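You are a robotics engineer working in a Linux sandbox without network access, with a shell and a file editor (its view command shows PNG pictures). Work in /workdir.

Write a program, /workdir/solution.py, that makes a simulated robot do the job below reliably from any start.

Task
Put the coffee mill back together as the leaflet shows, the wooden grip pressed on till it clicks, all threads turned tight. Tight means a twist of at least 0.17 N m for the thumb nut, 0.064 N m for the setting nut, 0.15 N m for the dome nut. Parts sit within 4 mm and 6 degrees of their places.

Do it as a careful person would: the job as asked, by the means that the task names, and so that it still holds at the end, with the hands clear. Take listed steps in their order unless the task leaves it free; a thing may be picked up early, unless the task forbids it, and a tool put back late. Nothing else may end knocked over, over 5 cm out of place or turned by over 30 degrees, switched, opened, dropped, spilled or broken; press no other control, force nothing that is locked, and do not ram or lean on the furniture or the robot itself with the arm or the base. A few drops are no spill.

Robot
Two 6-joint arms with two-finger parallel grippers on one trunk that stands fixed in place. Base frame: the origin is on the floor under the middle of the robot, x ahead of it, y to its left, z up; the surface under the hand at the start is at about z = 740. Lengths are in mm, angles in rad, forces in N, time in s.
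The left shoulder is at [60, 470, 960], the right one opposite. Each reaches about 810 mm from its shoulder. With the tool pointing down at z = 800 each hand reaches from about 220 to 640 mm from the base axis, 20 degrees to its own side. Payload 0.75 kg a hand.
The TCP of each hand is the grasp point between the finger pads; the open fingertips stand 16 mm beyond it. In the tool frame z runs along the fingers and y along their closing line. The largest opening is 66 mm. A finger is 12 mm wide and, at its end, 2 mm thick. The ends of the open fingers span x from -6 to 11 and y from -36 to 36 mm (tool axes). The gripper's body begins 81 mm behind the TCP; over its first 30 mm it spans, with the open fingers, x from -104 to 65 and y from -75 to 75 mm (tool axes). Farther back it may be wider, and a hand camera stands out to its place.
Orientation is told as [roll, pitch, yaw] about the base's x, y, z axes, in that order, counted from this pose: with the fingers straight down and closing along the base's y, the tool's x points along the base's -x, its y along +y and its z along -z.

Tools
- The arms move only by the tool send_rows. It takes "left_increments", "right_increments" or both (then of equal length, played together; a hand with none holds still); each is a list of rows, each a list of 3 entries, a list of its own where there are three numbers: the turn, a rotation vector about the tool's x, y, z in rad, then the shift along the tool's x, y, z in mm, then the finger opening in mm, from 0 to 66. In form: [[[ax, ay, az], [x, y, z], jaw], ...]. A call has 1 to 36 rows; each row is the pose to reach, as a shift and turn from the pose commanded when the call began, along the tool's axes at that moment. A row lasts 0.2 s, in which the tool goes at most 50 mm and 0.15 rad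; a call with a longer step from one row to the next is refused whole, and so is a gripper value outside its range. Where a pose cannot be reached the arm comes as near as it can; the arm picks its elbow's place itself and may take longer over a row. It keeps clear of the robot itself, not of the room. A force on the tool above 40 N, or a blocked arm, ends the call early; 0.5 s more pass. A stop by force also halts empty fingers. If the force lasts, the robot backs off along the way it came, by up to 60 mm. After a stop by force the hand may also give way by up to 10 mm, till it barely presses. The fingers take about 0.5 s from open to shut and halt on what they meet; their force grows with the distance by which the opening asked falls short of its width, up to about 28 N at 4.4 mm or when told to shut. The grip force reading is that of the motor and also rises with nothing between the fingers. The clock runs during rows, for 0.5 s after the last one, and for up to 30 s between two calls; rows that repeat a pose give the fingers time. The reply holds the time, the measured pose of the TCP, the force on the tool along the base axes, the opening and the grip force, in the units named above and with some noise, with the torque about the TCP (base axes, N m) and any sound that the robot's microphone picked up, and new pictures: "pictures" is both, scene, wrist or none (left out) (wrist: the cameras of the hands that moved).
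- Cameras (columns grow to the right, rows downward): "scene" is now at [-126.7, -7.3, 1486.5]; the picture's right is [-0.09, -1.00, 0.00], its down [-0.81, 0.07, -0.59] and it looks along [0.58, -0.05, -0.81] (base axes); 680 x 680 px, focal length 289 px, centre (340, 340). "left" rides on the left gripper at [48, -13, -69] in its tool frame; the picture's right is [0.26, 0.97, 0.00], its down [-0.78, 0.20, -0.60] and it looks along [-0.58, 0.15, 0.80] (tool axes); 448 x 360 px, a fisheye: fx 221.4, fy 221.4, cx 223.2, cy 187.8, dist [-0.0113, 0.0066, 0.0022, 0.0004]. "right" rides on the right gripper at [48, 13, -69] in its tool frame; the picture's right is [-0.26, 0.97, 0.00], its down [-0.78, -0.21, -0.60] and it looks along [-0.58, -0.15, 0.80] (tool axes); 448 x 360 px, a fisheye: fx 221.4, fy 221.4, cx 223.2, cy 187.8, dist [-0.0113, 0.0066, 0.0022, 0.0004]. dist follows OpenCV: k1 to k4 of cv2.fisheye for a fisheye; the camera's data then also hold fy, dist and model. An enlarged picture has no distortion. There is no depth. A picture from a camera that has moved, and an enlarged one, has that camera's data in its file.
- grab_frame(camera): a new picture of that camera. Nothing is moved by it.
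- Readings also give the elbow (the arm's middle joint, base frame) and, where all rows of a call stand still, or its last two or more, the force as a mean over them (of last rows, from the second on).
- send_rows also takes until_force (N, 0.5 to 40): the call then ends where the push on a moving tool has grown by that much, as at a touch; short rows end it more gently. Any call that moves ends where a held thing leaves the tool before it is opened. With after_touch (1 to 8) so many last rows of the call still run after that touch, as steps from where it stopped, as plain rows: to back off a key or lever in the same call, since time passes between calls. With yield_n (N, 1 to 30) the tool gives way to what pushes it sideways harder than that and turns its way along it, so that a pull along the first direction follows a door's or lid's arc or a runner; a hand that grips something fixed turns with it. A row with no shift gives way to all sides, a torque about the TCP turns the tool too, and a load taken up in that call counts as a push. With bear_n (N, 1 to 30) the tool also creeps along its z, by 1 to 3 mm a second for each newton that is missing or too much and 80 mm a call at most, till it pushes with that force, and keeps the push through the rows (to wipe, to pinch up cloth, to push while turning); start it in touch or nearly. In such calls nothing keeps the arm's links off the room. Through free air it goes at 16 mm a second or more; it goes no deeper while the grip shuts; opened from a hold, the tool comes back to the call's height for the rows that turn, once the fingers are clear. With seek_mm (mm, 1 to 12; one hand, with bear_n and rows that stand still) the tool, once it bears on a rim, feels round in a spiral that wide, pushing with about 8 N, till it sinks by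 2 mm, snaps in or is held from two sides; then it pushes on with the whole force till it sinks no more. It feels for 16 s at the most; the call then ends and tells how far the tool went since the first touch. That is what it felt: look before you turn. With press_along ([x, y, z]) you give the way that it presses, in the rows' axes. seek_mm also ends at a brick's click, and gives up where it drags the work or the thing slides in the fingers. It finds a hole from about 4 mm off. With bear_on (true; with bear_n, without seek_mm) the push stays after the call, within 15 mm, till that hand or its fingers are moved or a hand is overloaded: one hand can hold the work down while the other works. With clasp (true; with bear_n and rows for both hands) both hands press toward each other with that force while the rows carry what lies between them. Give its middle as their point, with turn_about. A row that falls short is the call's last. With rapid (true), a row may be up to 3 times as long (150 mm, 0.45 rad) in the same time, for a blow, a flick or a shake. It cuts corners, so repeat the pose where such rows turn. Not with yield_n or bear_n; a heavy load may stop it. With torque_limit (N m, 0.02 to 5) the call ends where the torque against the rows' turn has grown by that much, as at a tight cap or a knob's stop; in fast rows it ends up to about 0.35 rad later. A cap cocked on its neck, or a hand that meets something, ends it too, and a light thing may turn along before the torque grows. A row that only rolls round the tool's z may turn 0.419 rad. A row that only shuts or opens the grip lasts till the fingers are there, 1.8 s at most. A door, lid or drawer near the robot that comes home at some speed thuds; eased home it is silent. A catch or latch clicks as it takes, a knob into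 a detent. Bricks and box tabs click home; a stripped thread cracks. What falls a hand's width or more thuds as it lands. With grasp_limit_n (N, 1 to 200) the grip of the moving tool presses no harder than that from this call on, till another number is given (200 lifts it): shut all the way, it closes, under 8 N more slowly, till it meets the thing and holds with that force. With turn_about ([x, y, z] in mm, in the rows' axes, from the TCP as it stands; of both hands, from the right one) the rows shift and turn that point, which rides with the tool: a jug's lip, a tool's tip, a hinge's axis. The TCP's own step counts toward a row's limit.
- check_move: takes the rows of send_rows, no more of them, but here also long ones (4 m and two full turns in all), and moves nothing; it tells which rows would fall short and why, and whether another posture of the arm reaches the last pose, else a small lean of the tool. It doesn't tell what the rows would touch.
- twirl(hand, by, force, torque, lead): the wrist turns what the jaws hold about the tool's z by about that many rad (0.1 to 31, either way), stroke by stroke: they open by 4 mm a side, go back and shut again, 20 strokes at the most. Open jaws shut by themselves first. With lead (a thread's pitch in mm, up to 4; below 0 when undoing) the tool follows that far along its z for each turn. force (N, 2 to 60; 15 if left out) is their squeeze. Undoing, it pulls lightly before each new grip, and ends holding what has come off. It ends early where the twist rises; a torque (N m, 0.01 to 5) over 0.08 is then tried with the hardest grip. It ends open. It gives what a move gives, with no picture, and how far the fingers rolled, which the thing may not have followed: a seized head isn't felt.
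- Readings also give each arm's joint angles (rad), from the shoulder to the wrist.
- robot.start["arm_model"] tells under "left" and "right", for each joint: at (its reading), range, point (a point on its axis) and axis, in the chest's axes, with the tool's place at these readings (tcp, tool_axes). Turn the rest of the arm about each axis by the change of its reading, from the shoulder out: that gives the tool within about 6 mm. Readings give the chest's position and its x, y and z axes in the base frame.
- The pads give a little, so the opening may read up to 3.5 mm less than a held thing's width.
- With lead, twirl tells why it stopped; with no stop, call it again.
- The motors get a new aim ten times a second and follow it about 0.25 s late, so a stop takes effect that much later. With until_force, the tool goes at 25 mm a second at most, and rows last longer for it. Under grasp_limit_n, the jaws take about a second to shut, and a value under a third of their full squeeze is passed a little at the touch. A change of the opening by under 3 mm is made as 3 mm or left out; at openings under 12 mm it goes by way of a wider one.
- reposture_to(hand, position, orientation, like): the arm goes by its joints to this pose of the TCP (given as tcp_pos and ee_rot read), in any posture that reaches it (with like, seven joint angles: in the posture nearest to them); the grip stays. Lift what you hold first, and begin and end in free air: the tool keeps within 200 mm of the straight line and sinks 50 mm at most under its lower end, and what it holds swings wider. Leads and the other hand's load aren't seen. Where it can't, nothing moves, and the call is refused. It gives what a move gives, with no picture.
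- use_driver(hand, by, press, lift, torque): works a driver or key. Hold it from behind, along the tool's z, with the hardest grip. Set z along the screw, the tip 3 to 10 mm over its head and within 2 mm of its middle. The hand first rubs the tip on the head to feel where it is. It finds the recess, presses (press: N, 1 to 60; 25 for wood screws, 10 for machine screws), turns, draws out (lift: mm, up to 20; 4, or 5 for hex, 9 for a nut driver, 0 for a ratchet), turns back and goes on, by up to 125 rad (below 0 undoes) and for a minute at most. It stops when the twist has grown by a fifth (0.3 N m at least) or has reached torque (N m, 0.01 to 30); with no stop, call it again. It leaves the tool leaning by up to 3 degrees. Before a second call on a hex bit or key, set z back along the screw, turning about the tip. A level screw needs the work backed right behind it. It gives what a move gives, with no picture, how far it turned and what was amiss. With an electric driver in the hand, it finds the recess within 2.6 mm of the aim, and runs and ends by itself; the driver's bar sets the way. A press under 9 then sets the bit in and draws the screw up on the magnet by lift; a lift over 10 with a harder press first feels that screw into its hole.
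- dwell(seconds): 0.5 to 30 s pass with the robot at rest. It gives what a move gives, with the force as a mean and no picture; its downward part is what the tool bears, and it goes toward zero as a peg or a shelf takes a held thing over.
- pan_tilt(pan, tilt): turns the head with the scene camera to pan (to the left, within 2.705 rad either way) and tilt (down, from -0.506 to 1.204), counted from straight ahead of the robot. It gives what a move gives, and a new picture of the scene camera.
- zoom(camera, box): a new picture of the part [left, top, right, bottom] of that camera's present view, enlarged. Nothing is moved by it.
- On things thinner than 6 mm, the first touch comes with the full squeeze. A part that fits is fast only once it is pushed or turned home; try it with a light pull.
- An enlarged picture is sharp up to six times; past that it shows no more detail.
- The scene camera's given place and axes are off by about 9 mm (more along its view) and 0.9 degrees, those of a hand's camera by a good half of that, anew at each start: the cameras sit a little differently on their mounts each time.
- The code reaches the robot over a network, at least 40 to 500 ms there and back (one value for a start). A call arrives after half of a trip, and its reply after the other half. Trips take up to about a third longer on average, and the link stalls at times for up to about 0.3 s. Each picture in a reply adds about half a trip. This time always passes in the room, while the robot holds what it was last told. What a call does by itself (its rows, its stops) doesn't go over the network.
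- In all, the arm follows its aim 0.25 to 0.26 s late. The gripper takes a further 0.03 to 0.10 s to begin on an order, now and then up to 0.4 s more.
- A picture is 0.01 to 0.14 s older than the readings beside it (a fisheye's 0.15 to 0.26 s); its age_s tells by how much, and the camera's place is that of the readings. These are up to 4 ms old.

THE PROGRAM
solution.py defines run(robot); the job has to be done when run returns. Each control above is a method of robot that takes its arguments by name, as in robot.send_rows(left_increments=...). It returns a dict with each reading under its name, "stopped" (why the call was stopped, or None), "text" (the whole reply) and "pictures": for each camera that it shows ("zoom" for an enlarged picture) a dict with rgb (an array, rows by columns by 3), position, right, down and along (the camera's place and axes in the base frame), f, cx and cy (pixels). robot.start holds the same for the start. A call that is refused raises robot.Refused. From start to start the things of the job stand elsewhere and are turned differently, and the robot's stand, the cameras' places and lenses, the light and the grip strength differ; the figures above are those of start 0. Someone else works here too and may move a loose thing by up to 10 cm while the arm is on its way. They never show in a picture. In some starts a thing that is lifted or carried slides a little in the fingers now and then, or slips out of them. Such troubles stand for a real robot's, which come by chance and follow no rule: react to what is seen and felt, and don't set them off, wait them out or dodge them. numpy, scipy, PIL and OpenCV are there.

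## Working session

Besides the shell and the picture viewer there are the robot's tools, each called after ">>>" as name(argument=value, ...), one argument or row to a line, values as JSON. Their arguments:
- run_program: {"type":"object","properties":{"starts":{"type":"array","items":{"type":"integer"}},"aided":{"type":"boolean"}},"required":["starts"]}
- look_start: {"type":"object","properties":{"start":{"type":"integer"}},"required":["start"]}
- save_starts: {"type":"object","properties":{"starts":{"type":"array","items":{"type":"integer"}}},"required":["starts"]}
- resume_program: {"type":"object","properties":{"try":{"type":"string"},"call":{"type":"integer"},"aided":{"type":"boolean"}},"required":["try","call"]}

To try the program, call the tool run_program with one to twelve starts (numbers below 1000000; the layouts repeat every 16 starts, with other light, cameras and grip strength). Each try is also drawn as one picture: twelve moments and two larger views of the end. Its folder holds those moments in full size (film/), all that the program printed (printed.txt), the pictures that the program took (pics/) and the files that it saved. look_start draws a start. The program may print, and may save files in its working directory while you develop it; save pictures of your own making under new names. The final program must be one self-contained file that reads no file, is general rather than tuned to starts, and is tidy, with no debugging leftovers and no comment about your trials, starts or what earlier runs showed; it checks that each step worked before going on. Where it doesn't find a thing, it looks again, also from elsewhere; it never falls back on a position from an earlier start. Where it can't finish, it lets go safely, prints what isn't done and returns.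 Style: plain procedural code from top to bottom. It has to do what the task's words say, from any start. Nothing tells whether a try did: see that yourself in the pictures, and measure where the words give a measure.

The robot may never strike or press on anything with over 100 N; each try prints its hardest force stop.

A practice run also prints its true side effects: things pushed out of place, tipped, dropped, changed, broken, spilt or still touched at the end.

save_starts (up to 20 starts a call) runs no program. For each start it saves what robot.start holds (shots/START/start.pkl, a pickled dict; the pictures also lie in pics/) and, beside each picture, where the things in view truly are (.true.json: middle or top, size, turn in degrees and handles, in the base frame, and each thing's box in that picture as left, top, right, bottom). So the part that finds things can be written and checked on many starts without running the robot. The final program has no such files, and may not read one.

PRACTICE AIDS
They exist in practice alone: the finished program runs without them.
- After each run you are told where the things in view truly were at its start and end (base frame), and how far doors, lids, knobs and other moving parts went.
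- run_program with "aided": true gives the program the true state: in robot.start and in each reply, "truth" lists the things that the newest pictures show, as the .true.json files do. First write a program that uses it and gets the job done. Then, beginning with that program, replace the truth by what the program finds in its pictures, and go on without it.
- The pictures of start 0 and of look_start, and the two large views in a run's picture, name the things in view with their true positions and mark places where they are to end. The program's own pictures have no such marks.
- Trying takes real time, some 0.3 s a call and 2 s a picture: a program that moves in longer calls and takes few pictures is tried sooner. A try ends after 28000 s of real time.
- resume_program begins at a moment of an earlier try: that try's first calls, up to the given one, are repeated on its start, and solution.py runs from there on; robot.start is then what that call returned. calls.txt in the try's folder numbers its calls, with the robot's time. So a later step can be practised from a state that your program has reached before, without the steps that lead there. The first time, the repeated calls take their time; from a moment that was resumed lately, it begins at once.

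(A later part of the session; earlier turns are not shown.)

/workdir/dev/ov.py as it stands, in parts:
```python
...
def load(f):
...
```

```bash
cd /workdir && ls runs | sed 's/_start.*//' | uniq -c | tail -25; cat > dev/off.py <<'E'
import sys,glob,pickle,re,numpy as np
names=sys.argv[2].split(',') if len(sys.argv)>2 else ['top board','burr ring','red hopper']
for R in sorted(glob.glob('/workdir/runs/'+sys.argv[1])):
    C=pickle.load(open(R+'/calls.pkl','rb')); S={int(s):int(n) for n,s in re.findall(r'\[(\d+) \d+s\] =+ step (\d+)',open(R+'/log.txt').read())}
    def rel(T,name):
        g=lambda n:[t for t in T if t['name']==n]
        c,t=g('mill case'),g(name)
        if not c or not t: return None
        a=np.radians(c[0]['yaw']); d=np.array(t[0]['centre'][:2])-c[0]['centre'][:2]
        return np.array([[np.cos(a),np.sin(a)],[-np.sin(a),np.cos(a)]])@d
    def after(n0,name):
        for n,c,r in C:
            if n>=n0 and r.get('truth'):
                x=rel(r['truth'],name)
                if x is not None: return x
        return np.array([np.nan]*2)
    for name in names:
        out=[]
        for s in (3,5,6,7,8,9,11,13,14,16,18,21,23,24):
            if s in S:
                x=after(S[s],name); out.append(f"{s}:({x[0]:4.1f},{x[1]:4.1f})" if np.linalg.norm(x)<20 else ' '*(12+len(str(s))))
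        print(R.split('start')[1],name[-5:],' '.join(out))
E
python3 dev/off.py '067*'
```

```text
      9 055
      4 056
     12 057
     12 058
      2 059
      1 060
      1 061
      1 062
     12 063
      1 064
      1 065
      1 066
     12 067
     12 068
      1 069
     12 070
     12 071
     12 072
      1 073
      1 074
      8 075
      1 076
      1 077
     12 078
      1 tmp
112 board 3:( 0.1, 1.0) 5:(-0.9, 1.1) 6:(-1.1,-0.9) 7:(-1.1,-0.9) 8:(-1.1,-0.9) 9:(-1.1,-0.9) 11:(-1.1,-0.9) 13:(-1.1,-0.9) 14:(-1.1,-0.9) 16:(-1.1,-0.9) 18:(-1.2,-1.9) 21:(-1.1,-0.9) 23:(-1.2,-1.9) 24:(-1.2,-1.9)
112  ring                             6:(-1.4,-2.9) 7:(-1.2,-1.9) 8:(-1.2,-1.9) 9:(-1.2,-1.9) 11:(-2.1,-0.8) 13:(-2.1,-0.7) 14:(-1.1,-0.9) 16:(-1.1,-0.9) 18:(-2.2,-1.8) 21:(-1.2,-1.9) 23:(-1.2,-1.9) 24:(-1.2,-1.9)
112 opper                                                         8:(-1.4,-2.9) 9:(-1.4,-2.9) 11:(-2.2,-1.8) 13:(-2.2,-1.7) 14:(-1.2,-1.9) 16:(-1.2,-1.9) 18:(-2.3,-2.8) 21:(-2.3,-2.8) 23:(-2.3,-2.8) 24:(-2.3,-2.8)
113 board 3:( 1.0,-0.1) 5:( 2.0,-0.2) 6:( 2.0,-0.2) 7:( 2.0,-0.2) 8:( 2.0,-0.2) 9:( 1.1, 0.9) 11:( 0.1, 1.0) 13:( 0.0, 0.0) 14:(-0.9, 1.1) 16:(-0.9, 1.1) 18:( 0.1, 1.0) 21:( 0.1, 1.0) 23:( 0.0, 0.0) 24:( 0.0, 0.0)
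113  ring                             6:( 2.0,-0.2) 7:( 2.0,-0.2) 8:( 1.9,-1.2) 9:( 1.0,-0.1) 11:(-0.9, 1.1) 13:(-1.0, 0.1) 14:(-1.0, 0.1) 16:(-1.0, 0.1) 18:( 0.1, 1.0) 21:(-0.9, 1.1) 23:( 0.0, 0.0) 24:( 0.0, 0.0)
113 opper                                                         8:( 2.9,-1.3) 9:( 1.9,-1.2) 11:( 0.0, 0.0) 13:( 0.0, 0.0) 14:(-1.0, 0.1) 16:(-1.0, 0.1) 18:( 0.0, 0.0) 21:( 0.0, 0.0) 23:(-0.1,-1.0) 24:(-0.1,-1.0)
114 board 3:( 1.1, 0.9) 5:(-0.1,-1.0) 6:(-0.1,-1.0) 7:(-0.1,-1.0) 8:(-0.1,-1.0) 9:(-0.1,-1.0) 11:( 0.8,-1.2) 13:( 0.9,-1.1) 14:(-1.0,-1.0) 16:(-1.0,-1.0) 18:(-1.0,-1.0) 21:(-1.0,-1.0) 23:(-1.0,-1.0) 24:(-1.0,-1.0)
114  ring                             6:(-0.3,-2.0) 7:(-0.3,-2.0) 8:(-1.3,-1.8) 9:(-1.3,-1.8) 11:(-0.6,-2.9) 13:( 0.8,-2.1) 14:(-1.0,-1.0) 16:(-1.0,-1.0) 18:(-1.0,-1.0) 21:(-2.0,-2.0) 23:(-1.0,-1.0) 24:(-1.0,-1.0)
114 opper                                                         8:(-1.4,-2.8) 9:(-1.4,-2.8) 11:(-0.8,-3.9) 13:(-0.4,-4.0) 14:(-1.1,-3.0) 16:(-1.1,-3.0) 18:(-1.0,-3.0) 21:(-1.0,-3.0) 23:(-1.0,-3.0) 24:(-1.0,-3.0)
115 board 3:( 0.1, 1.0) 5:( 1.0,-0.2) 6:( 1.0,-0.2) 7:( 1.0,-0.2) 8:( 1.0,-0.2) 9:( 1.0,-0.2) 11:( 0.2, 1.0) 13:( 0.0, 0.0) 14:( 0.1, 1.0) 16:( 0.1, 1.0) 18:( 0.0, 0.0) 21:( 0.0, 0.0) 23:( 0.1, 1.0) 24:( 0.1, 1.0)
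115  ring                             6:( 0.8,-1.2) 7:(-0.2,-1.0) 8:(-0.2,-1.0) 9:(-0.2,-1.0) 11:(-1.0, 0.2) 13:( 0.0, 0.0) 14:(-0.9, 1.1) 16:(-0.9, 1.1) 18:(-1.0, 0.1) 21:(-1.1,-0.9) 23:(-0.9, 1.1) 24:(-0.9, 1.1)
115 opper                                                         8:(-0.3,-2.0) 9:(-0.2,-1.0) 11:(-1.1,-0.8) 13:(-1.1,-0.8) 14:(-1.0, 0.1) 16:(-1.0, 0.1) 18:(-1.1,-0.9) 21:(-1.1,-0.9) 23:(-1.0, 0.1) 24:(-1.0, 0.1)
120 board 3:(-1.0, 1.0) 5:(-1.0, 1.0) 6:(-1.0, 1.0) 7:(-1.0, 1.0) 8:(-1.0, 1.0) 9:(-1.0, 1.0) 11:(-1.0, 1.0) 13:(-1.0, 1.0) 14:(-1.0, 1.0) 16:(-1.0, 1.0) 18:(-1.0, 1.0) 21:(-1.0, 1.0) 23:(-1.0, 1.0) 24:(-1.0, 1.0)
120  ring                             6:(-1.0, 1.0) 7:(-2.0, 0.0) 8:(-1.0, 2.0) 9:(-1.0, 2.0) 11:(-1.0, 2.0) 13:(-1.0, 0.0) 14:( 0.0, 1.0) 16:(-1.0, 1.0) 18:(-1.0, 0.0) 21:(-2.0, 0.0) 23:( 0.0, 0.0) 24:( 0.0, 0.0)
120 opper                                                         8:(-1.0, 1.0) 9:(-1.0, 1.0) 11:(-1.0, 1.0) 13:(-1.0, 1.0) 14:(-1.0, 1.0) 16:(-1.0, 1.0) 18:(-1.0, 0.0) 21:(-1.0, 1.0) 23:(-1.0, 1.0) 24:(-1.0, 1.0)
121 board 3:(-1.0, 0.1) 5:(-0.9, 1.1) 6:(-0.9, 1.1) 7:(-0.9, 1.1) 8:(-0.9, 1.1) 9:(-0.9, 1.1) 11:(-1.0, 0.0) 13:(-0.9, 1.1) 14:( 0.0, 0.0) 16:( 0.0, 0.0) 18:(-1.0, 0.1) 21:(-1.0, 0.1) 23:(-1.0, 0.1) 24:(-1.0, 0.1)
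121  ring                             6:(-2.1,-0.7) 7:(-2.1,-0.7) 8:(-2.1,-0.7) 9:(-2.1,-0.7) 11:(-2.0, 1.1) 13:(-2.0, 0.1) 14:(-1.1,-0.9) 16:(-1.1,-0.9) 18:(-1.0, 0.1) 21:(-1.0, 0.1) 23:( 0.1, 1.0) 24:( 0.1, 1.0)
121 opper                                                         8:(-3.1,-0.6) 9:(-3.1,-0.6) 11:(-2.0, 1.1) 13:(-0.9, 1.1) 14:(-1.0, 0.1) 16:(-1.0, 0.1) 18:(-1.9, 1.1) 21:(-1.9, 1.1) 23:(-1.9, 1.1) 24:(-1.9, 1.1)
122 board 3:(-1.0, 0.1) 5:(-0.9, 1.1) 6:(-1.0, 0.1) 7:(-1.0, 0.1) 8:(-1.0, 0.1) 9:(-1.0, 0.1) 11:(-2.0, 0.2) 13:(-1.0, 0.1) 14:(-0.9, 1.1) 16:(-0.9, 1.1) 18:(-0.9, 1.1) 21:(-0.9, 1.1) 23:(-1.0, 0.1) 24:(-1.0, 0.1)
122  ring                             6:(-2.1,-0.8) 7:(-2.1,-0.8) 8:(-2.1,-0.8) 9:(-1.0, 0.1) 11:(-2.1,-0.8) 13:(-2.0, 0.2) 14:(-1.0, 0.1) 16:(-1.0, 0.1) 18:(-1.0, 0.1) 21:(-1.0, 0.1) 23:(-1.0, 0.1) 24:(-1.0, 0.1)
122 opper                                                         8:(-1.0, 0.1) 9:(-1.0, 0.1) 11:(-3.1,-0.7) 13:(-2.0, 0.2) 14:(-2.0, 0.2) 16:(-2.0, 0.2) 18:(-2.0, 0.2) 21:(-2.0, 0.2) 23:(-2.0, 0.2) 24:(-2.0, 0.2)
123 board 3:( 0.0, 0.0) 5:( 0.0, 0.0) 6:( 0.0, 0.0) 7:( 0.0, 0.0) 8:( 0.0, 0.0) 9:( 0.0, 0.0) 11:( 0.9,-1.1) 13:( 1.0,-1.0) 14:( 0.0, 0.0) 16:( 0.0, 0.0) 18:( 0.0,-1.0) 21:( 0.0,-1.0) 23:( 0.0,-1.0) 24:( 0.0,-1.0)
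123  ring                             6:( 1.1, 0.9) 7:( 1.1, 0.9) 8:( 1.1, 0.9) 9:( 1.1, 0.9) 11:(-0.1,-1.0) 13:( 0.0, 0.0) 14:( 0.0, 0.0) 16:( 0.0, 0.0) 18:(-1.0,-0.0) 21:(-1.0,-1.0) 23:(-1.0,-1.0) 24:(-1.0,-1.0)
123 opper                                                         8:( 1.0,-0.1) 9:( 1.0,-0.1) 11:( 0.9,-1.1) 13:( 1.0,-1.0) 14:( 1.0,-1.0) 16:( 1.0,-1.0) 18:( 0.0,-1.0) 21:( 0.0,-1.0) 23:( 0.0,-1.0) 24:( 0.0,-1.0)
124 board 3:( 0.0, 1.0) 5:(-1.0, 0.1) 6:(-1.0, 0.1) 7:(-1.0, 0.1) 8:(-0.9, 1.1) 9:(-1.0, 1.0) 11:( 0.0, 0.0) 13:( 1.0,-0.0) 14:( 1.0,-0.0) 16:( 1.0,-0.0) 18:( 1.0,-0.0) 21:( 1.0,-0.0) 23:( 1.0,-0.0) 24:( 1.0,-0.0)
124  ring                             6:(-0.9, 1.1) 7:(-0.9, 1.1) 8:( 1.1, 1.9) 9:( 1.1, 2.0) 11:( 2.0,-0.2) 13:( 2.0,-0.1) 14:( 2.0,-0.0) 16:( 2.0,-0.0) 18:( 2.0,-0.0) 21:( 2.0,-1.0) 23:( 2.0,-0.0) 24:( 2.0,-0.0)
124 opper                                                         8:( 1.1, 0.9) 9:( 1.0, 1.0) 11:( 3.0,-0.3) 13:( 3.0,-0.1) 14:( 3.0,-1.1) 16:( 3.0,-1.1) 18:( 3.0,-1.1) 21:( 3.0,-1.1) 23:( 3.0,-1.1) 24:( 3.0,-0.1)
125 board 3:( 0.0, 0.0) 5:( 0.0, 0.0) 6:(-0.0,-1.0) 7:(-0.0,-1.0) 8:(-0.0,-1.0) 9:(-0.0,-1.0) 11:(-1.0, 0.1) 13:(-1.0,-0.0) 14:(-0.9,-1.1) 16:(-0.9,-1.1) 18:(-0.9,-1.1) 21:(-0.9,-1.1) 23:(-1.0,-0.1) 24:(-1.0,-0.1)
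125  ring                             6:(-1.0,-1.0) 7:(-1.0,-2.0) 8:(-1.0,-2.0) 9:(-1.0,-2.0) 11:( 0.0, 0.0) 13:( 0.0,-1.0) 14:(-0.9,-1.1) 16:(-0.9,-1.1) 18:(-0.9,-1.1) 21:(-1.0,-0.1) 23:(-1.0,-0.1) 24:(-1.0,-0.1)
125 opper                                                         8:(-1.1,-3.0) 9:(-1.1,-3.0) 11:(-1.1,-0.9) 13:(-1.0,-1.0) 14:(-1.9,-2.1) 16:(-1.9,-2.1) 18:(-1.9,-2.1) 21:(-1.9,-2.1) 23:(-1.9,-1.1) 24:(-1.9,-1.1)
126 board 3:( 1.0, 1.0) 5:( 1.0, 1.0) 6:( 0.0, 0.0) 7:( 0.0, 0.0) 8:(-0.0,-1.0) 9:(-0.0,-1.0) 11:( 0.9,-1.1) 13:( 1.0,-1.0) 14:( 0.1,-2.0) 16:( 0.1,-2.0) 18:( 0.1,-1.0) 21:( 0.1,-1.0) 23:( 1.1,-0.9) 24:( 0.1,-1.0)
126  ring                             6:(-0.0,-1.0) 7:(-1.0,-1.0) 8:(-0.0,-2.0) 9:(-0.0,-2.0) 11:(-0.1,-2.0) 13:( 1.0,-2.0) 14:( 1.2,-2.9) 16:( 1.2,-2.9) 18:( 0.1,-2.0) 21:( 0.1,-2.0) 23:( 1.1,-1.9) 24:( 1.1,-1.9)
126 opper                                                         8:(-0.0,-2.0) 9:( 1.0,-2.0) 11:( 0.8,-3.0) 13:( 2.1,-4.0) 14:( 1.3,-3.9) 16:( 1.3,-3.9) 18:( 1.2,-2.9) 21:( 1.2,-2.9) 23:( 1.3,-3.9) 24:( 1.3,-3.9)
127 board 3:(-1.0, 0.1) 5:(-1.0, 0.2) 6:(-1.0, 0.2) 7:(-1.0, 0.2) 8:(-1.0, 0.2) 9:(-1.2,-0.8) 11:(-1.1,-0.9) 13:(-1.2,-0.8) 14:(-1.0, 0.1) 16:(-1.1,-0.9) 18:(-1.1,-0.9) 21:(-1.1,-0.9) 23:(-1.1,-0.9) 24:(-1.1,-0.9)
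127  ring                             6:(-1.4,-1.8) 7:(-1.4,-1.8) 8:(-2.3,-1.6) 9:(-2.5,-2.6) 11:(-2.4,-2.7) 13:(-2.1,-0.6) 14:(-3.1,-0.6) 16:(-3.1,-0.6) 18:(-1.4,-2.8) 21:(-1.4,-2.8) 23:(-1.3,-1.8) 24:(-1.3,-1.8)
127 opper                                                         8:(-2.5,-2.6) 9:(-2.7,-3.5) 11:(-2.5,-3.7) 13:(-2.5,-2.6) 14:(-3.4,-2.6) 16:(-3.4,-2.6) 18:(-2.4,-2.7) 21:(-2.4,-2.7) 23:(-3.4,-2.6) 24:(-3.4,-2.6)
```

```bash
cd /workdir && sed -n 1,127p src/8_job.py; sed -n 160,209p src/1_shapes.py
```

```text
# ---------------------------------------------------------------- the leaflet's steps

BESIDE = [(0, 0), (.9, 0), (-.9, 0), (0, .9), (0, -.9), (1.1, 1.1), (-1.1, -1.1), (1.1, -1.1), (-1.1, 1.1)]
TRAY_IN_HAND = flat(-50, 0, 12)  # as far as the tray goes into the case with the fingers on it
TRAY_TILTS = (35, 43)
CASE_WEIGHT = 6.4  # N
SHOULDER_TORQUE = 13.8  # N m with which it still lifts with ease
CRANK_YAW = 28  # at which the crank points at the right arm
FREE_TURNS = {'thumb': 5.9, 'setting': 5.8, 'dome': 4.5}  # of each nut, till it is just short of its seat
TURNS = {'thumb': 0, 'thumb 2': 0, 'setting': 0, 'dome': 0}  # how far each nut has been turned


def tilts_for(name):
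    return {'dome': (0, 0), 'tray': TRAY_TILTS}.get(name, ANY_TILT)


def clears_base(spot):
    """Whether the robot, which goes by its readings, lets the right gripper pass its base plate with the tray."""
    return apply(forward('right', angles_for('right', spot @ aim([-75, 0, 45], 0, 43))), [0, 0, -92])[0] > 267


def lift_case(hand):
    """At full stretch the shoulder is too weak to lift the case, so the hand first draws it in where there is room."""
    others = cKDTree(obstacles('case'))

    def merit(step):
        load = (weight_on(hand, angles_for(hand, frame(step) @ tool(hand)))[1]
                + CASE_WEIGHT * norm((THINGS['case'][:3, 3] + step - SHOULDERS[hand])[:2]) / 1000)
        room = others.query(dots_of('case')[::5] + step)[0].min()
        return min(15, room) - norm(step) / 20 - 60 * max(0, load - SHOULDER_TORQUE)

    move(hand, frame(max(grid(range(-120, 1, 8), span(48, 8), [0]), key=merit) + [0, 0, 20]) @ tool(hand))
    for _ in range(2):
        learn_lag(hand)
        move(hand, raised(tool(hand), 25))
    learn_lag(hand)


def bring_case():
    """Clears a place near the robot and stands the case there, with its front toward the right arm."""
    fixed = cKDTree(np.vstack([dots_of(name)[:, :2] for name in ('rest 2', 'bridge', 'crank')]))
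    yaw = next((yaw for yaw in range(90, 100, 2) if clears_base(flat(262, 0, TABLE, yaw))), 100)
    spots = [flat(262, y, TABLE, yaw) for y in range(0, 50, 8)]
    WORK['spot'] = max(spots, key=lambda spot: min(40, fixed.query(dots_of('case', spot)[:, :2])[0].min()))
    WORK['reserved'] = [dots_of(name, WORK['spot'] @ SEATS[name]) for name in ('case', 'board')]
    for name in sorted(SEATS, key=lambda name: name == 'tray'):
        goal = WORK['spot'] @ (TRAY_IN_HAND if name == 'tray' else SEATS[name])
        for _ in range(4):
            if name not in ('case', 'bridge', 'crank') and in_the_way(name, THINGS[name]):
                put_aside(name, goal, tilts_for(name))
    WORK['reserved'] = []
    hand, end = grasp('case', WORK['spot'])
    lift_case(hand)
    set_down(hand, end)


def entry_of(name, yaw):
    """The pose in which a part meets what it goes onto."""
    host, _, height, _ = ENTRIES[kind_of(name)]
    seat = raised(seat_of(name, yaw), height)
    if host == 'crank':
        seat[:3, 3] = apply(THINGS[host], [0, -80.2, 21])
    elif host != 'case':
        seat[:2, 3] = apply(THINGS[host], [0, 0, DOTS[host][:, 2].max()])[:2]
    return aligned(seat)


def slip_down(hand, pose, depth, point, offsets=BESIDE):
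    """Lets a threaded part sink along its rod; where it catches on a shoulder, lifts it a little and tries beside."""
    for x, y in offsets:
        beside = frame([x, y, 0]) @ pose
        if x or y:
            caught = tool(hand)[2, 3] - pose[2, 3]
            press(hand, 0)
            move(hand, raised(beside, caught + 9), 5)
            move(hand, raised(beside, caught + 5), 5, settle=False)
        if glide(hand, beside, depth, point, 2) or tool(hand)[2, 3] < pose[2, 3] - depth + 1.5:
            return True
    return False


def take_aim(hand, name, yaw):
    """Brings the held part over the mill, looks at both, and gives the tool's pose in which they meet."""
    arm, (host, hover, height, _) = ARMS[hand], ENTRIES[kind_of(name)]
    entry = entry_of(name, yaw)
    pose, marks = raised(entry, hover - height) @ arm['grip'], [entry[:3, 3]]
    rods = [host] if 'bridge' in BUILT else []
    if name == 'bridge':
        marks, rods = [*marks, *marks, *apply(THINGS['case'], [(0, -50, 143), (0, 50, 143)])], ['case', 'spindle']
    travel(hand, pose if name == 'board' else vantage(hand, pose, np.array(marks)), 30)
    learn_lag(hand)
    if locate_load(hand) > (5 if name == 'dome' else 9):
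        raise Mishap(f'the {name} has tipped in the fingers')
    if name != 'board':
        pieces = locate_mill(hand_view(hand, entry[:3, 3] - [0, 0, 15], 50), rods)
        if host == 'crank' and pieces[host]['score'] < .4:
            raise Mishap('the crank is not where it was')
    return entry_of(name, yaw) @ arm['grip']


def lower_on(hand, name, yaw):
    """Lowers the held part onto the mill as far as it goes freely."""
    host, hover, height, last = ENTRIES[kind_of(name)]
    offsets = BESIDE[:1] if name == 'grip' else BESIDE  # feeling about would tip the grip and lean the spindle
    for x, y in BESIDE[:1] + (BESIDE[:1] if name == 'board' else offsets):
        pose = frame([x, y, 0]) @ take_aim(hand, name, yaw)
        point = inv(ARMS[hand]['grip'])[:3, 3]
        if name == 'crank':  # taken from its rest, it may have the fingertips standing out below it
            last = max(last, 1.5 - apply(ARMS[hand]['grip'], grid((-6, 11), [0], [16]))[:, 2].min())
        move_exactly(hand, raised(pose, hover - height - 4))
        move(hand, raised(pose, 11), 6, settle=False)
        if glide(hand, pose, min(4, height - last), point, force=3):
            if name == 'bridge':  # on the spindle now, it has yet to meet the studs
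                slip_down(hand, pose, 25, point)
                pose[:2, 3] += seat_of(name)[:2, 3] - apply(pose, point)[:2]
            if slip_down(hand, pose, height - last, point, offsets):
                return
        press(hand, 0)
        move(hand, raised(pose, hover - height))
    raise Mishap(f'the {name} does not go onto the {host}')


def put_on(name):
    """Fetches a part and lowers it onto the mill. Gives the hand, which still holds it."""
    hand, end = grasp(name, raised(seat_of(name), ENTRIES[kind_of(name)][3]), tilts_for(name))
    move(hand, raised(tool(hand), 40), 10)


def fingertip(side):
    """The forked end of a finger, whose pad lies at y = 0 of the tool."""
    inner = [(9, 0, 15.7), (-1.3, 0, 15.7), (-20.2, 5.2, -36), (-10, 5.2, -36), (1.5, 2, -4.6), (12.3, 5.2, -36),
             (25.4, 5.2, -36)]
    outer = [(9, 1.1, 15.7), (-1.3, 1.1, 15.7), (-20.7, 24.4, -36), (-10, 24.4, -36), (1.5, 9, -4.6),
             (12.3, 25.1, -36), (18.4, 25.1, -36)]
    faces = [(0, 4, 1), (1, 4, 3), (1, 3, 2), (0, 5, 4), (0, 6, 5)]
    faces += [(a + 7, c + 7, b + 7) for a, b, c in faces]
    for a in range(7):
        faces += [(a, (a + 1) % 7, (a + 1) % 7 + 7), (a, (a + 1) % 7 + 7, a + 7)]
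    solid = np.array(inner + outer) * [1, side, 1], np.array(faces)[:, ::-side]
    return mesh([solid], [(0, 1), (1, 2), (3, 4), (4, 5), (0, 6), (7, 13), (8, 9), (7, 8)])


def finger_slices(sections, side=1):
    """Convex pieces of a finger, between cross sections given as (z, x from, x to, y from, y to)."""
    return [np.vstack([grid(s[1:3], s[3:], s[:1]) for s in pair]) * [1, side, 1]
            for pair in zip(sections, sections[1:])]


# Each part stands on z = 0 of its own frame. The case's front faces -x and its studs lie on the y axis.
SHAPES = {
    'case': mesh(case_solids()),
    'studs': mesh([stud(-1), stud(1)]),
    'board': mesh([box(-62, 62, -62, 62, 0, 7.4), hole(20.9, 7.4), hole(3.9, 7.4, 50), hole(3.9, 7.4, -50)]),
    'tray': mesh(tray_solids()),
    'hopper': mesh([lathe([(27.3, 0), (30.4, 0), (30.4, 7), (43.1, 31.7), (39.9, 31.7), (27.3, 7), (27.3, 0)], 48)]),
    'ring': mesh([lathe([(15.3, 0), (20.1, 0), (20.1, 19.7), (26, 19.7), (26, 24.7), (15.3, 24.7), (15.3, 0)], 40)]),
    'bridge': mesh([box(-9, 9, -61, 61, 0, 5.8), hole(4.5, 5.8), hole(3.75, 5.8, 50), hole(3.75, 5.8, -50)]),
    'crank': mesh([tube(9.6, 4.2, 13.8), box(-5.4, 5.4, -75, -8, 0, 5.3),
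                   lathe([(0, 0), (7.9, 0), (7.9, 5.3), (3.2, 5.3), (3.2, 21), (0, 21)], 20, (0, -80.2))]),
    'spindle': mesh([lathe([(0, 0), (14, 0), (14, 7), (7.1, 28), (3.9, 28), (3.9, 110.5), (3, 113), (0, 113)], 24)]),
    'setting': mesh([prism(17, 9.9, 10), hole(4.3, 9.9)]),
    'thumb': mesh([lathe([(0, 4), (12.5, 4), (12.5, 12.9), (0, 12.9)], 12), prism(7, 4, 32), hole(3.3, 12.9)]),
    'dome': mesh([prism(12.6, 11, 8), lathe([(9.55, 11.02), (9.5, 11.02), (8.9, 13.9), (7.3, 16.4), (4.7, 18.2),
                                             (2.5, 19), (0, 19.3)], 24), hole(4.3, 9)]),
    'grip': mesh([lathe([(0, 0), (8.9, 0), (8.9, 20.9), (12.6, 21.9), (14.1, 23.2), (13.8, 31.7), (13, 33.5),
                         (11, 35.3), (0, 37)])]),
    'spacer': mesh([tube(8, 4.5, 11.9)]),
    'collar': mesh([tube(9, 4.4, 8)]),
    'rest': mesh([box(-42.4, 42.4, 21, 29, 0, 9.5), box(-42.4, 42.4, -29, -21, 0, 9.5),
                  box(-5.8, 5.8, -21, 21, 0, 3.5)]),
}
FINGERTIPS = {side: fingertip(side) for side in (1, -1)}
FINGER_OUTLINE = [(17, -3, 11, -1, 3), (-27, -19, 24, 3.5, 23), (-50, -28, 33, 6.3, 31), (-80, -28, 31, 7, 33)]
FINGERS = {side: mesh([hull(piece) for piece in finger_slices(FINGER_OUTLINE, side)]) for side in (1, -1)}
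```

```bash
cd /workdir; sed -n 172,400p src/8_job.py
```

```text
def add_board():
    """The held board hides the studs, so the hand looks at them beforehand, from where it will be."""
    if 'board' in BUILT:
        return
    if in_the_way('board', THINGS['board']):
        put_aside('board', seat_of('board'), ANY_TILT)
    if norm((THINGS['case'] - WORK['spot'])[:2, 3]) > 25:
        bring_case()
    hand, grip, _, end = way_for('board', seat_of('board'), ANY_TILT)
    park(other(hand))
    ARMS[hand]['jaw'] = 66
    travel(hand, raised(end, ENTRIES['board'][1]) @ grip @ frame([0, 0, -20]))
    WORK['strays'].add('case')
    locate_mill(hand_view(hand))
    locate_mill(hand_view(hand, THINGS['case'][:3, 3] + [0, 0, 115], 70))
    WORK['strays'].remove('case')
    add('board')


def start_tray(hand):
    """Brings the tray's far end into its slot. A tray that misses the slot shows by pushing the case along."""
    for y, z in 2 * np.array(BESIDE[:1] + BESIDE[:5]):
        travel(hand, THINGS['case'] @ flat(-145, 0, 30) @ ARMS[hand]['grip'], 30)
        learn_lag(hand)
        locate_load(hand)
        locate_mill(hand_view(hand))
        slot = aligned(THINGS['case']) @ flat(0, y, TRAY_IN_HAND[2, 3] + z)
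        for x in (-135, -124, -106):
            move_exactly(hand, slot @ flat(x) @ ARMS[hand]['grip'], 5)
        if succeeds(locate_mill, hand_view(hand)) and (inv(slot) @ THINGS['case'])[0, 3] < 6:
            return slot
        move(hand, slot @ flat(-145) @ ARMS[hand]['grip'])
    raise Mishap('the tray does not go into its slot')


def add_tray():
    hand, _ = grasp('tray', THINGS['case'] @ TRAY_IN_HAND, TRAY_TILTS)
    move(hand, raised(tool(hand), 40), 10)
    slot = start_tray(hand)
    for x in (-80, TRAY_IN_HAND[0, 3]):
        move_exactly(hand, slot @ flat(x) @ ARMS[hand]['grip'], 5)
    let_go(hand, 0)
    BUILT.append('tray')
    THINGS['tray'] = seat_of('tray') @ flat(-37.5)
    move(hand, frame(-45 * THINGS['case'][:3, 0]) @ tool(hand))


def shut_tray():
    """Pushes the tray home by its knob, swaying it so that its front plate finds the slot."""
    hand, knob = 'right', aim([-58.5, 0, 18.5], 0, 43) @ frame([-3, 0, -9])
    for _ in range(5):
        travel(hand, THINGS['case'] @ aim([-112, 0, 85], 0, 15))
        short = -(inv(seat_of('tray')) @ THINGS['tray'])[0, 3]
        shifts = grid(np.arange(short - 58, short + 4, .7), span(5, 1), [0]) @ THINGS['case'][:3, :3].T
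        seen = locate_mill(hand_view(hand, apply(THINGS['case'], [-70, 0, 35]), 65), ['tray'], shifts)['tray']
        start, short = THINGS['tray'] @ knob, -(inv(seat_of('tray')) @ THINGS['tray'])[0, 3]
        if seen['score'] < .5:
            continue
        if short < 1.8:
            return
        ARMS[hand]['jaw'] = 32
        move(hand, frame(THINGS['case'][:3, :3] @ [-25, 0, 15]) @ start, 12)
        move_exactly(hand, start, 6)
        set_jaw(hand, 0)
        home = seat_of('tray') @ knob
        ways = [[-min(short, 9), 0, 0]] + [[x, 2.5 * (-1) ** i, 0] for i, x in enumerate(np.linspace(-6, 2, 7))]
        for way in ways + [[3, 0, 0]]:
            move(hand, frame(THINGS['case'][:3, :3] @ way) @ home, 4, settle=False)
        press(hand, 0)
        set_jaw(hand, 60)
        THINGS['tray'] = seat_of('tray')
        move(hand, frame(THINGS['case'][:3, :3] @ [-35, 0, 15]) @ home)
    raise Mishap('the tray does not shut')


def nut_grip(hand, name, aside=0):
    """The tool's pose upright over a nut, with the wrist wound well back and its axis aside of the nut's."""
    place = apply(THINGS[name], [0, 0, 7]) + [0, 0, 13 if kind_of(name) == 'thumb' else 11.5]
    poses = [aim(place, yaw) @ frame([-aside, 0, 0]) for yaw in all_round(8, yaw_of(THINGS[name]) + 22.5)]
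    return min(poses, key=lambda pose: abs(angles_for(hand, pose)[5] + 2.25))


def locate_nut(hand, name):
    """Gives a nut's height above its seat. Closing on it, the pads may have turned it to another of its flats."""
    call('dwell', seconds=.5)  # a picture is up to a quarter of a second old
    shifts = grid(span(2.5, .5), span(2.5, .5), span(4, .5))
    if locate_mill(hand_view(hand, THINGS[name][:3, 3], 45), [name], shifts, (0, 45, 90, 135))[name]['score'] < .45:
        raise Mishap(f'the {name} nut is not where it was')
    return (inv(THINGS['bridge']) @ THINGS[name] + SEATS['bridge'] - SEATS[name])[2, 3]


def reach_nut(hand, name):
    """Sets the open fingers round a nut on the mill."""
    park(other(hand))
    ARMS[hand]['jaw'] = GRIPS[kind_of(name)][0][1] + 9
    travel(hand, raised(nut_grip(hand, name), 40))
    locate_nut(hand, name)
    move_exactly(hand, raised(nut_grip(hand, name), 22))
    glide(hand, nut_grip(hand, name), -1, [0, 0, 10], 2)


def centre_camera(hand, name):
    """Looks at a nut from two opposite sides, to find just where the wrist's axis lies in the picture."""
    places = []
    for angle in (np.pi, -np.pi):
        roll(hand, angle)
        locate_nut(hand, name)
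        places.append(apply(THINGS[name], [0, 0, 8]))
    ARMS[hand]['mount'] = frame((places[0] - places[1]) @ tool(hand)[:3, :3] * [.5, .5, 0]) @ ARMS[hand]['mount']


def grip_nut(hand, name, aside=0):
    """Grips the nut anew for the next stroke, with the fingertips clear of what is under it. Gives its height."""
    width = GRIPS[kind_of(name)][0][1]
    press(hand, 0)
    set_jaw(hand, width + 9)
    if tool(hand)[2, 3] < nut_grip(hand, name)[2, 3] - 3.5:
        move(hand, raised(tool(hand), 5))
    roll(hand, angles_for(hand, nut_grip(hand, name))[5] - joints(hand)[5])
    height = locate_nut(hand, name)
    pose = nut_grip(hand, name, aside)
    for count in range(4):
        if (np.abs(change_to(pose, tool(hand))[:5]) > [4, 4, 2, .035, .035]).any():
            move_exactly(hand, raised(pose, 7))
            glide(hand, pose, -.7 - count / 2, [0, 0, 10])
        roll(hand, angles_for(hand, pose)[5] - joints(hand)[5])
        trim(hand, pose)
        if tool(hand)[2, 3] > pose[2, 3] - 2.8:
            break
    if abs(set_jaw(hand, 0) - width + 1) > 3:
        raise Mishap(f'the fingers did not close on the {name} nut as they should')
    return height


def turn_nut(hand, name, angle, rate=.4, **options):
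    before = joints(hand)[5]
    try:
        return roll(hand, min(angle, HIGHEST[5] - before), rate, **options)
    finally:
        THINGS[name] = THINGS[name] @ flat(yaw=np.degrees(before - joints(hand)[5]))
        TURNS[name] += (joints(hand)[5] - before) / (2 * np.pi)


def leave_nut(hand, name):
    press(hand, 0)
    set_jaw(hand, GRIPS[kind_of(name)][0][1] + 9)
    move(hand, raised(tool(hand), 45), 10)


def run_down(name, force):
    """Turns a nut down its thread till it nears its seat. The push keeps what it goes onto from turning along."""
    hand, due = 'left', FREE_TURNS[kind_of(name)]
    reach_nut(hand, name)
    centre_camera(hand, name)
    for _ in range(16):
        low, before = grip_nut(hand, name) < 3.2, TURNS[name]
        press(hand, force)
        stopped = turn_nut(hand, name, max(2 * np.pi * (due - before), .1) if low else np.inf, torque_limit=.06)
        if low and (TURNS[name] > due - .05 or stopped and TURNS[name] < before + .2):
            return leave_nut(hand, name)
    raise Mishap(f'the {name} nut does not run down its thread')


def grip_narrowest(hand, name):
    """Takes a nut by its narrowest flats and in the middle of the pads, for only so do they pass on much torque."""
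    for _ in range(3):
        grip_nut(hand, name, 2)
        if reading(hand, 'width') < 23.1:
            break
        THINGS[name] = THINGS[name] @ flat(yaw=360 / FLATS[kind_of(name)])
    return reading(hand, 'width')


def twist(hand):
    """The torque that the wrist still bears at rest, when most of its own friction has eased."""
    return np.mean([call('dwell', seconds=seconds)[f'{hand}_moment'][2] for seconds in (1, .5, .5)])


def tighten(name, torque, force):
    """Turns a nut on bit by bit till it bears the torque, or nearly that where the fingers slip. Gives the turns."""
    hand, before, least = 'left', TURNS[name], torque - .04
    reach_nut(hand, name)
    for _ in range(14):
        width = grip_narrowest(hand, name)
        press(hand, force)
        stroke = most = 0
        while stroke < .8:
            angle = .2 if stroke and most < .14 else .07
            stroke += angle
            turn_nut(hand, name, angle, .05)
            now = reading(hand, 'moment')[2]
            most = max(most, now)
            if now > torque and twist(hand) > torque:
                leave_nut(hand, name)
                return TURNS[name] - before
            if abs(reading(hand, 'width') - width) > .5 or now < most - .18:
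                torque = max(least, torque - .01)
                break
    raise Mishap(f'the {name} nut does not come tight')


def tighten_thumb_nuts():
    """Each nut rocks the bridge under the other, so they are taken in turn till one needs no more turning."""
    for count, name in enumerate(['thumb 2', 'thumb'] * 4):
        if tighten(name, .25, 10) < .07 and count:
            return
    raise Mishap('the thumb nuts do not stay tight')


def tighten_setting_nut():
    """Turns it till the wrist is stopped twice over, pushing harder with each new grip lest the spindle turn along."""
    hand, name = 'left', 'setting'
    reach_nut(hand, name)
    for force in range(15, 23):
        grip_nut(hand, name)
        for angle, rate, limit in ((5.2, .2, .05), (1.4, .04, .066), (1.4, .04, .066)):
            press(hand, force)
            if not turn_nut(hand, name, angle, rate, torque_limit=limit):
                break
        else:
            return leave_nut(hand, name)
    raise Mishap('the setting nut does not come tight')


def reach_crank(grip):
    """Brings the right hand level to the crank's end, to a pose given in the crank's frame."""
    park('left')
    ARMS['right']['jaw'] = 66
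```

```bash
cd /workdir && cat src/4_arm.py
```

```text
# ---------------------------------------------------------------- the arms

SHOULDERS = {'left': np.array([60., 470, 960]), 'right': np.array([60., -470, 960])}
UPPER_ARM, FOREARM, HAND = 305.85, 300.0, 199.7
LOWEST, HIGHEST = np.array([-3, -1.2, .4, -2.2, .35, -2.6]), np.array([3, 1.41, 2.7, 2.2, 2.1, 2.6])
GIVE = np.array([5, 5, 5, 30, 30, 30]) / 1000  # rad for each N m
DOWN = np.diag([-1., 1, -1])
ROBOT = {}  # the link to the robot and its latest readings
ARMS = {hand: dict(errors=np.zeros(9),  # of the six joint readings and of the shoulder's place
                   mount=np.eye(4),  # how the hand's camera is off its given place
                   command=None,  # the joint angles last commanded
                   goal=None,  # the joint angles that they were to bring about
                   way=np.zeros(6),  # the direction in which each joint last went, against its friction
                   bias=np.zeros(6),  # what else each joint trails by, as under a load
                   held=None,  # the name of the part in the fingers
                   grip=None,  # the tool's pose in that part's frame
                   origin=None,  # where that part was taken from
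                   jaw=66.0, width=0.0, barring=False) for hand in SHOULDERS}


class Mishap(Exception):
    """A step didn't go as planned."""


def succeeds(action, *arguments):
    try:
        action(*arguments)
    except Mishap as mishap:
        print(f'Setback: {mishap}.')
        return False
    return True


def call(control, **arguments):
    try:
        reply = getattr(ROBOT['link'], control)(**arguments)
    except ROBOT['link'].Refused as refusal:
        raise Mishap(f'{control} was refused: {refusal}') from None
    if 'left_tcp_pos' in reply:
        ROBOT['now'] = reply
    return reply


def reading(hand, what):
    return ROBOT['now'][f'{hand}_{what}']


def aim(place, yaw, tilt=0):
    """The tool's pose with the fingers tilted from straight down toward the direction yaw (degrees)."""
    return frame(place, turn([0, 0, np.radians(yaw)]) @ turn([0, -np.radians(tilt), 0]) @ DOWN)


def chain(hand, angles):
    """A point on each joint's axis, the axes, and the tool's pose."""
    axes, axis_list = np.eye(3), []
    for angle, about in zip(angles, (2, 1, 1, 2, 1, 2)):
        axis_list.append(axes[:, about])
        axes = axes @ turn(np.eye(3)[about] * angle)
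    shoulder = SHOULDERS[hand]
    elbow = shoulder + UPPER_ARM * turn(axis_list[1] * angles[1])[:, 2]
    wrist = elbow + FOREARM * axis_list[3]
    points = np.array([shoulder, shoulder, elbow, wrist, wrist, wrist])
    return points, np.array(axis_list), frame(wrist + HAND * axes[:, 2], axes)


def forward(hand, angles):
    return chain(hand, angles)[2]


def inverse(hand, pose):
    wrist = pose[:3, 3] - HAND * pose[:3, 2] - SHOULDERS[hand]
    elbow = np.arccos(min(1, (wrist @ wrist - UPPER_ARM ** 2 - FOREARM ** 2) / (2 * UPPER_ARM * FOREARM)))
    swing = np.arctan2(wrist[1], wrist[0])
    lean = np.arccos(wrist[2] / norm(wrist)) - np.arctan2(FOREARM * np.sin(elbow), UPPER_ARM + FOREARM * np.cos(elbow))
    rest = (turn([0, 0, swing]) @ turn([0, lean + elbow, 0])).T @ pose[:3, :3]
    return np.array([swing, lean, elbow, np.arctan2(rest[1, 2], rest[0, 2]), np.arccos(np.clip(rest[2, 2], -1, 1)),
                     np.arctan2(rest[2, 1], -rest[2, 0])])


def true_pose(hand, angles, errors=None):
    errors = ARMS[hand]['errors'] if errors is None else errors
    return frame(errors[6:]) @ forward(hand, angles + errors[:6])


def angles_for(hand, pose):
    errors = ARMS[hand]['errors']
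    return inverse(hand, frame(-errors[6:]) @ pose) - errors[:6]


def read_pose(hand):
    return frame(reading(hand, 'tcp_pos'), Rotation.from_euler('xyz', reading(hand, 'ee_rot')).as_matrix() @ DOWN)


def joints(hand):
    return inverse(hand, read_pose(hand))


def tool(hand):
    return true_pose(hand, joints(hand))


def weight_on(hand, angles):
    """The torques that the links' weight puts on the joints."""
    points, axes, pose = chain(hand, angles)
    weight = np.zeros(6)
    for mass, middle, borne_by in ((.8, points[1:3].mean(0), 2), (.9, points[2:4].mean(0), 3),
                                   (.9, apply(pose, [-12, 0, -115]), 6)):
        weight[:borne_by] += (axes * np.cross(middle - points, [0, 0, -.00981 * mass])).sum(1)[:borne_by]
    return weight


def lag(hand, angles):
    """How far the soft joints trail their command: by friction, by the links' weight and by the load."""
    weight = weight_on(hand, angles)
    friction = ARMS[hand]['way'] * [4, 3 + 1.25 * abs(weight[1]), 8, 2.6, 2.1, 5]
    return (friction - weight * [0, 2.45, 2.75, 10, 6, 0]) / 1000 + ARMS[hand]['bias']


def learn_lag(hand):
    """Takes what the arm now trails by as what it will trail by on its further way."""
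    arm = ARMS[hand]
    arm['goal'] = joints(hand)
    arm['bias'] += arm['command'] - arm['goal'] - lag(hand, arm['goal'])


def anchor(hand):
    """Commands the present pose outright, so that the rows that follow start from a known command."""
    arm = ARMS[hand]
    arm.update(goal=joints(hand), way=np.zeros(6), bias=np.zeros(6))
    command = arm['goal'] + lag(hand, arm['goal'])
    pose = forward(hand, command)
    call('reposture_to', hand=hand, position=pose[:3, 3].tolist(), like=reading(hand, 'joint angles'),
         orientation=Rotation.from_matrix(pose[:3, :3] @ DOWN).as_euler('xyz').tolist())
    arm['command'] = command


def lost_load(hand):
    return ARMS[hand]['held'] and reading(hand, 'width') < .4 * ARMS[hand]['width'] - .5


def send(hand, commands, **options):
    """Sends one row for each set of joint angles. Tells whether the torque limit among the options ended the call."""
    arm = ARMS[hand]
    for first in range(0, len(commands), 36):
        start = inv(forward(hand, arm['command']))
        steps = [change_to(start @ forward(hand, angles), np.eye(4)) for angles in commands[first:first + 36]]
        rows = [[step[3:].tolist(), step[:3].tolist(), float(arm['jaw'])] for step in steps]
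        reply = call('send_rows', **{f'{hand}_increments': rows}, **options)
        arm['command'] = commands[first:first + 36][-1]
        if reply['stopped'] or 'out of reach' in reply['text']:
            arm['command'] = joints(hand)
            anchor(hand)
        if reply['stopped']:
            if 'torque' not in reply['stopped']:
                raise Mishap(reply['stopped'])
            return True
    if lost_load(hand):
        raise Mishap(f'the {arm["held"]} left the fingers')
    return False


def wait_till_still(hand):
    for _ in range(12):
        before = joints(hand)
        call('dwell', seconds=.5)
        if np.abs(joints(hand) - before).max() < .004:
            return


def follow(hand, path, settle=True):
    """Leads the joints through a list of angles. To settle, the command ends where friction keeps them still."""
    arm, commands = ARMS[hand], []
    for angles in path:
        arm['way'] = np.clip(arm['way'] + (angles - arm['goal']) / .002, -1, 1)
        arm['goal'] = angles
        commands.append(angles + lag(hand, angles))
    if settle:
        arm['way'] = np.zeros(6)
        commands += [commands[-1], arm['goal'] + lag(hand, arm['goal'])]
    send(hand, commands)
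    if np.abs(joints(hand) - arm['goal']).max() > .03:
        wait_till_still(hand)


def path_between(hand, start, end, speed, straight):
    """Joint angles, row by row, that ease from start to end at no more than speed mm a row."""
    first = forward(hand, start)
    change = change_to(forward(hand, end), first)

    def on_the_way(share):
        return inverse(hand, nudged(first, share * change)) if straight else start + share * (end - start)

    poses = [forward(hand, on_the_way(share)) for share in np.linspace(0, 1, 9)]
    steps = np.array([change_to(b, a) for a, b in zip(poses, poses[1:])])
    rows = max(norm(steps[:, :3], axis=1).max() / speed, norm(steps[:, 3:], axis=1).max() / min(.12, speed / 170),
               np.abs(end - start).max() / 8 / .16)
    count = int(np.ceil(4 * np.pi * rows + .01))
    return [on_the_way((1 - np.cos(np.pi * (i + 1) / count)) / 2) for i in range(count)]


def move(hand, pose, speed=8, settle=True):
    follow(hand, path_between(hand, ARMS[hand]['goal'], angles_for(hand, pose), speed, True), settle)


def move_exactly(hand, pose, speed=8):
    move(hand, pose, speed)
    if np.abs(pose[:3, 3] - tool(hand)[:3, 3]).max() > 1.5:
        learn_lag(hand)
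        move(hand, pose, 5)


def trim(hand, pose):
    """Brings the fingertips onto their line by the wrist alone, whose joints stick the least."""
    for _ in range(3):
        miss = apply(inv(tool(hand)) @ pose, [0, 0, 10])[:2]
        if norm(miss) < .7:
            return
        _, axes, now = chain(hand, joints(hand))
        change = np.linalg.solve((HAND + 10) * (np.cross(axes[3:5], now[:3, 2]) @ now[:3, :2]).T, miss)
        send(hand, [ARMS[hand]['command'] + np.r_[0, 0, 0, change, 0]])
        ARMS[hand]['goal'] = joints(hand)


def shift(hand, by, rows=1):
    """Shifts the command as it stands; against something solid that makes about 0.6 N for each mm."""
    start = forward(hand, ARMS[hand]['command'])
    send(hand, [inverse(hand, frame(np.multiply(by, (i + 1) / rows)) @ start) for i in range(rows)])
    ARMS[hand]['goal'] = joints(hand)


def roll(hand, angle, rate=.4, **options):
    """Turns the wrist, clockwise as seen from behind the tool."""
    count = int(abs(angle) / rate) + 1
    start = ARMS[hand]['command']
    stopped = send(hand, [start + np.eye(6)[5] * angle * (i + 1) / count for i in range(count)], **options)
    ARMS[hand]['goal'] = joints(hand)
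    return stopped


def set_jaw(hand, opening):
    ARMS[hand]['jaw'] = min(66, opening)
    send(hand, [ARMS[hand]['command']] * 2)
    return reading(hand, 'width')


def press(hand, force):
    """Bears straight down on what the tool touches, by straining the soft joints as that force does."""
    arm = ARMS[hand]
    points, axes, pose = chain(hand, joints(hand))
    give = GIVE * (axes * np.cross(pose[:3, 3] - points, [0, 0, -force / 1000])).sum(1)
    arm.update(goal=joints(hand), way=np.zeros(6), bias=np.zeros(6))
    send(hand, np.linspace(arm['command'], arm['goal'] + lag(hand, arm['goal']) + give, 4)[1:])


def glide(hand, pose, depth, point, step=1.2, force=4.0):
    """Sinks in small steps till the tool is depth below the pose, keeping a point of the tool on its line.

    Gives False where something bears the tool with the force before it gets there.
    """
    outward = turn([0, 0, joints(hand)[0]])
    free, least, before, push = [], np.inf, np.inf, 3
    for count in range(90):
        out, aside, above = (apply(tool(hand), point) - apply(pose, point)) @ outward
        if above < -depth:
            return True
        least = min(least, above + step * count)
        late = above + step * count - least
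        if late < 2 and len(free) < 8:
            free.append(reading(hand, 'force')[2])
        if late > 1.5 * force + 10 or late > force + 2.5 and reading(hand, 'force')[2] > np.median(free) + force:
            break
        least += .1
        push = min(6, push + .7) if abs(aside) > 1 and abs(aside - before) < .25 else 3  # the shoulder sticks
        before, wound = aside, 500 * (ARMS[hand]['command'][0] - joints(hand)[0])
        shift(hand, outward @ [np.clip(-.3 * out, -.2, .2) * step,
                               -.6 * aside - push * np.clip(aside / .6, -1, 1) - wound, -step])
    return False
```

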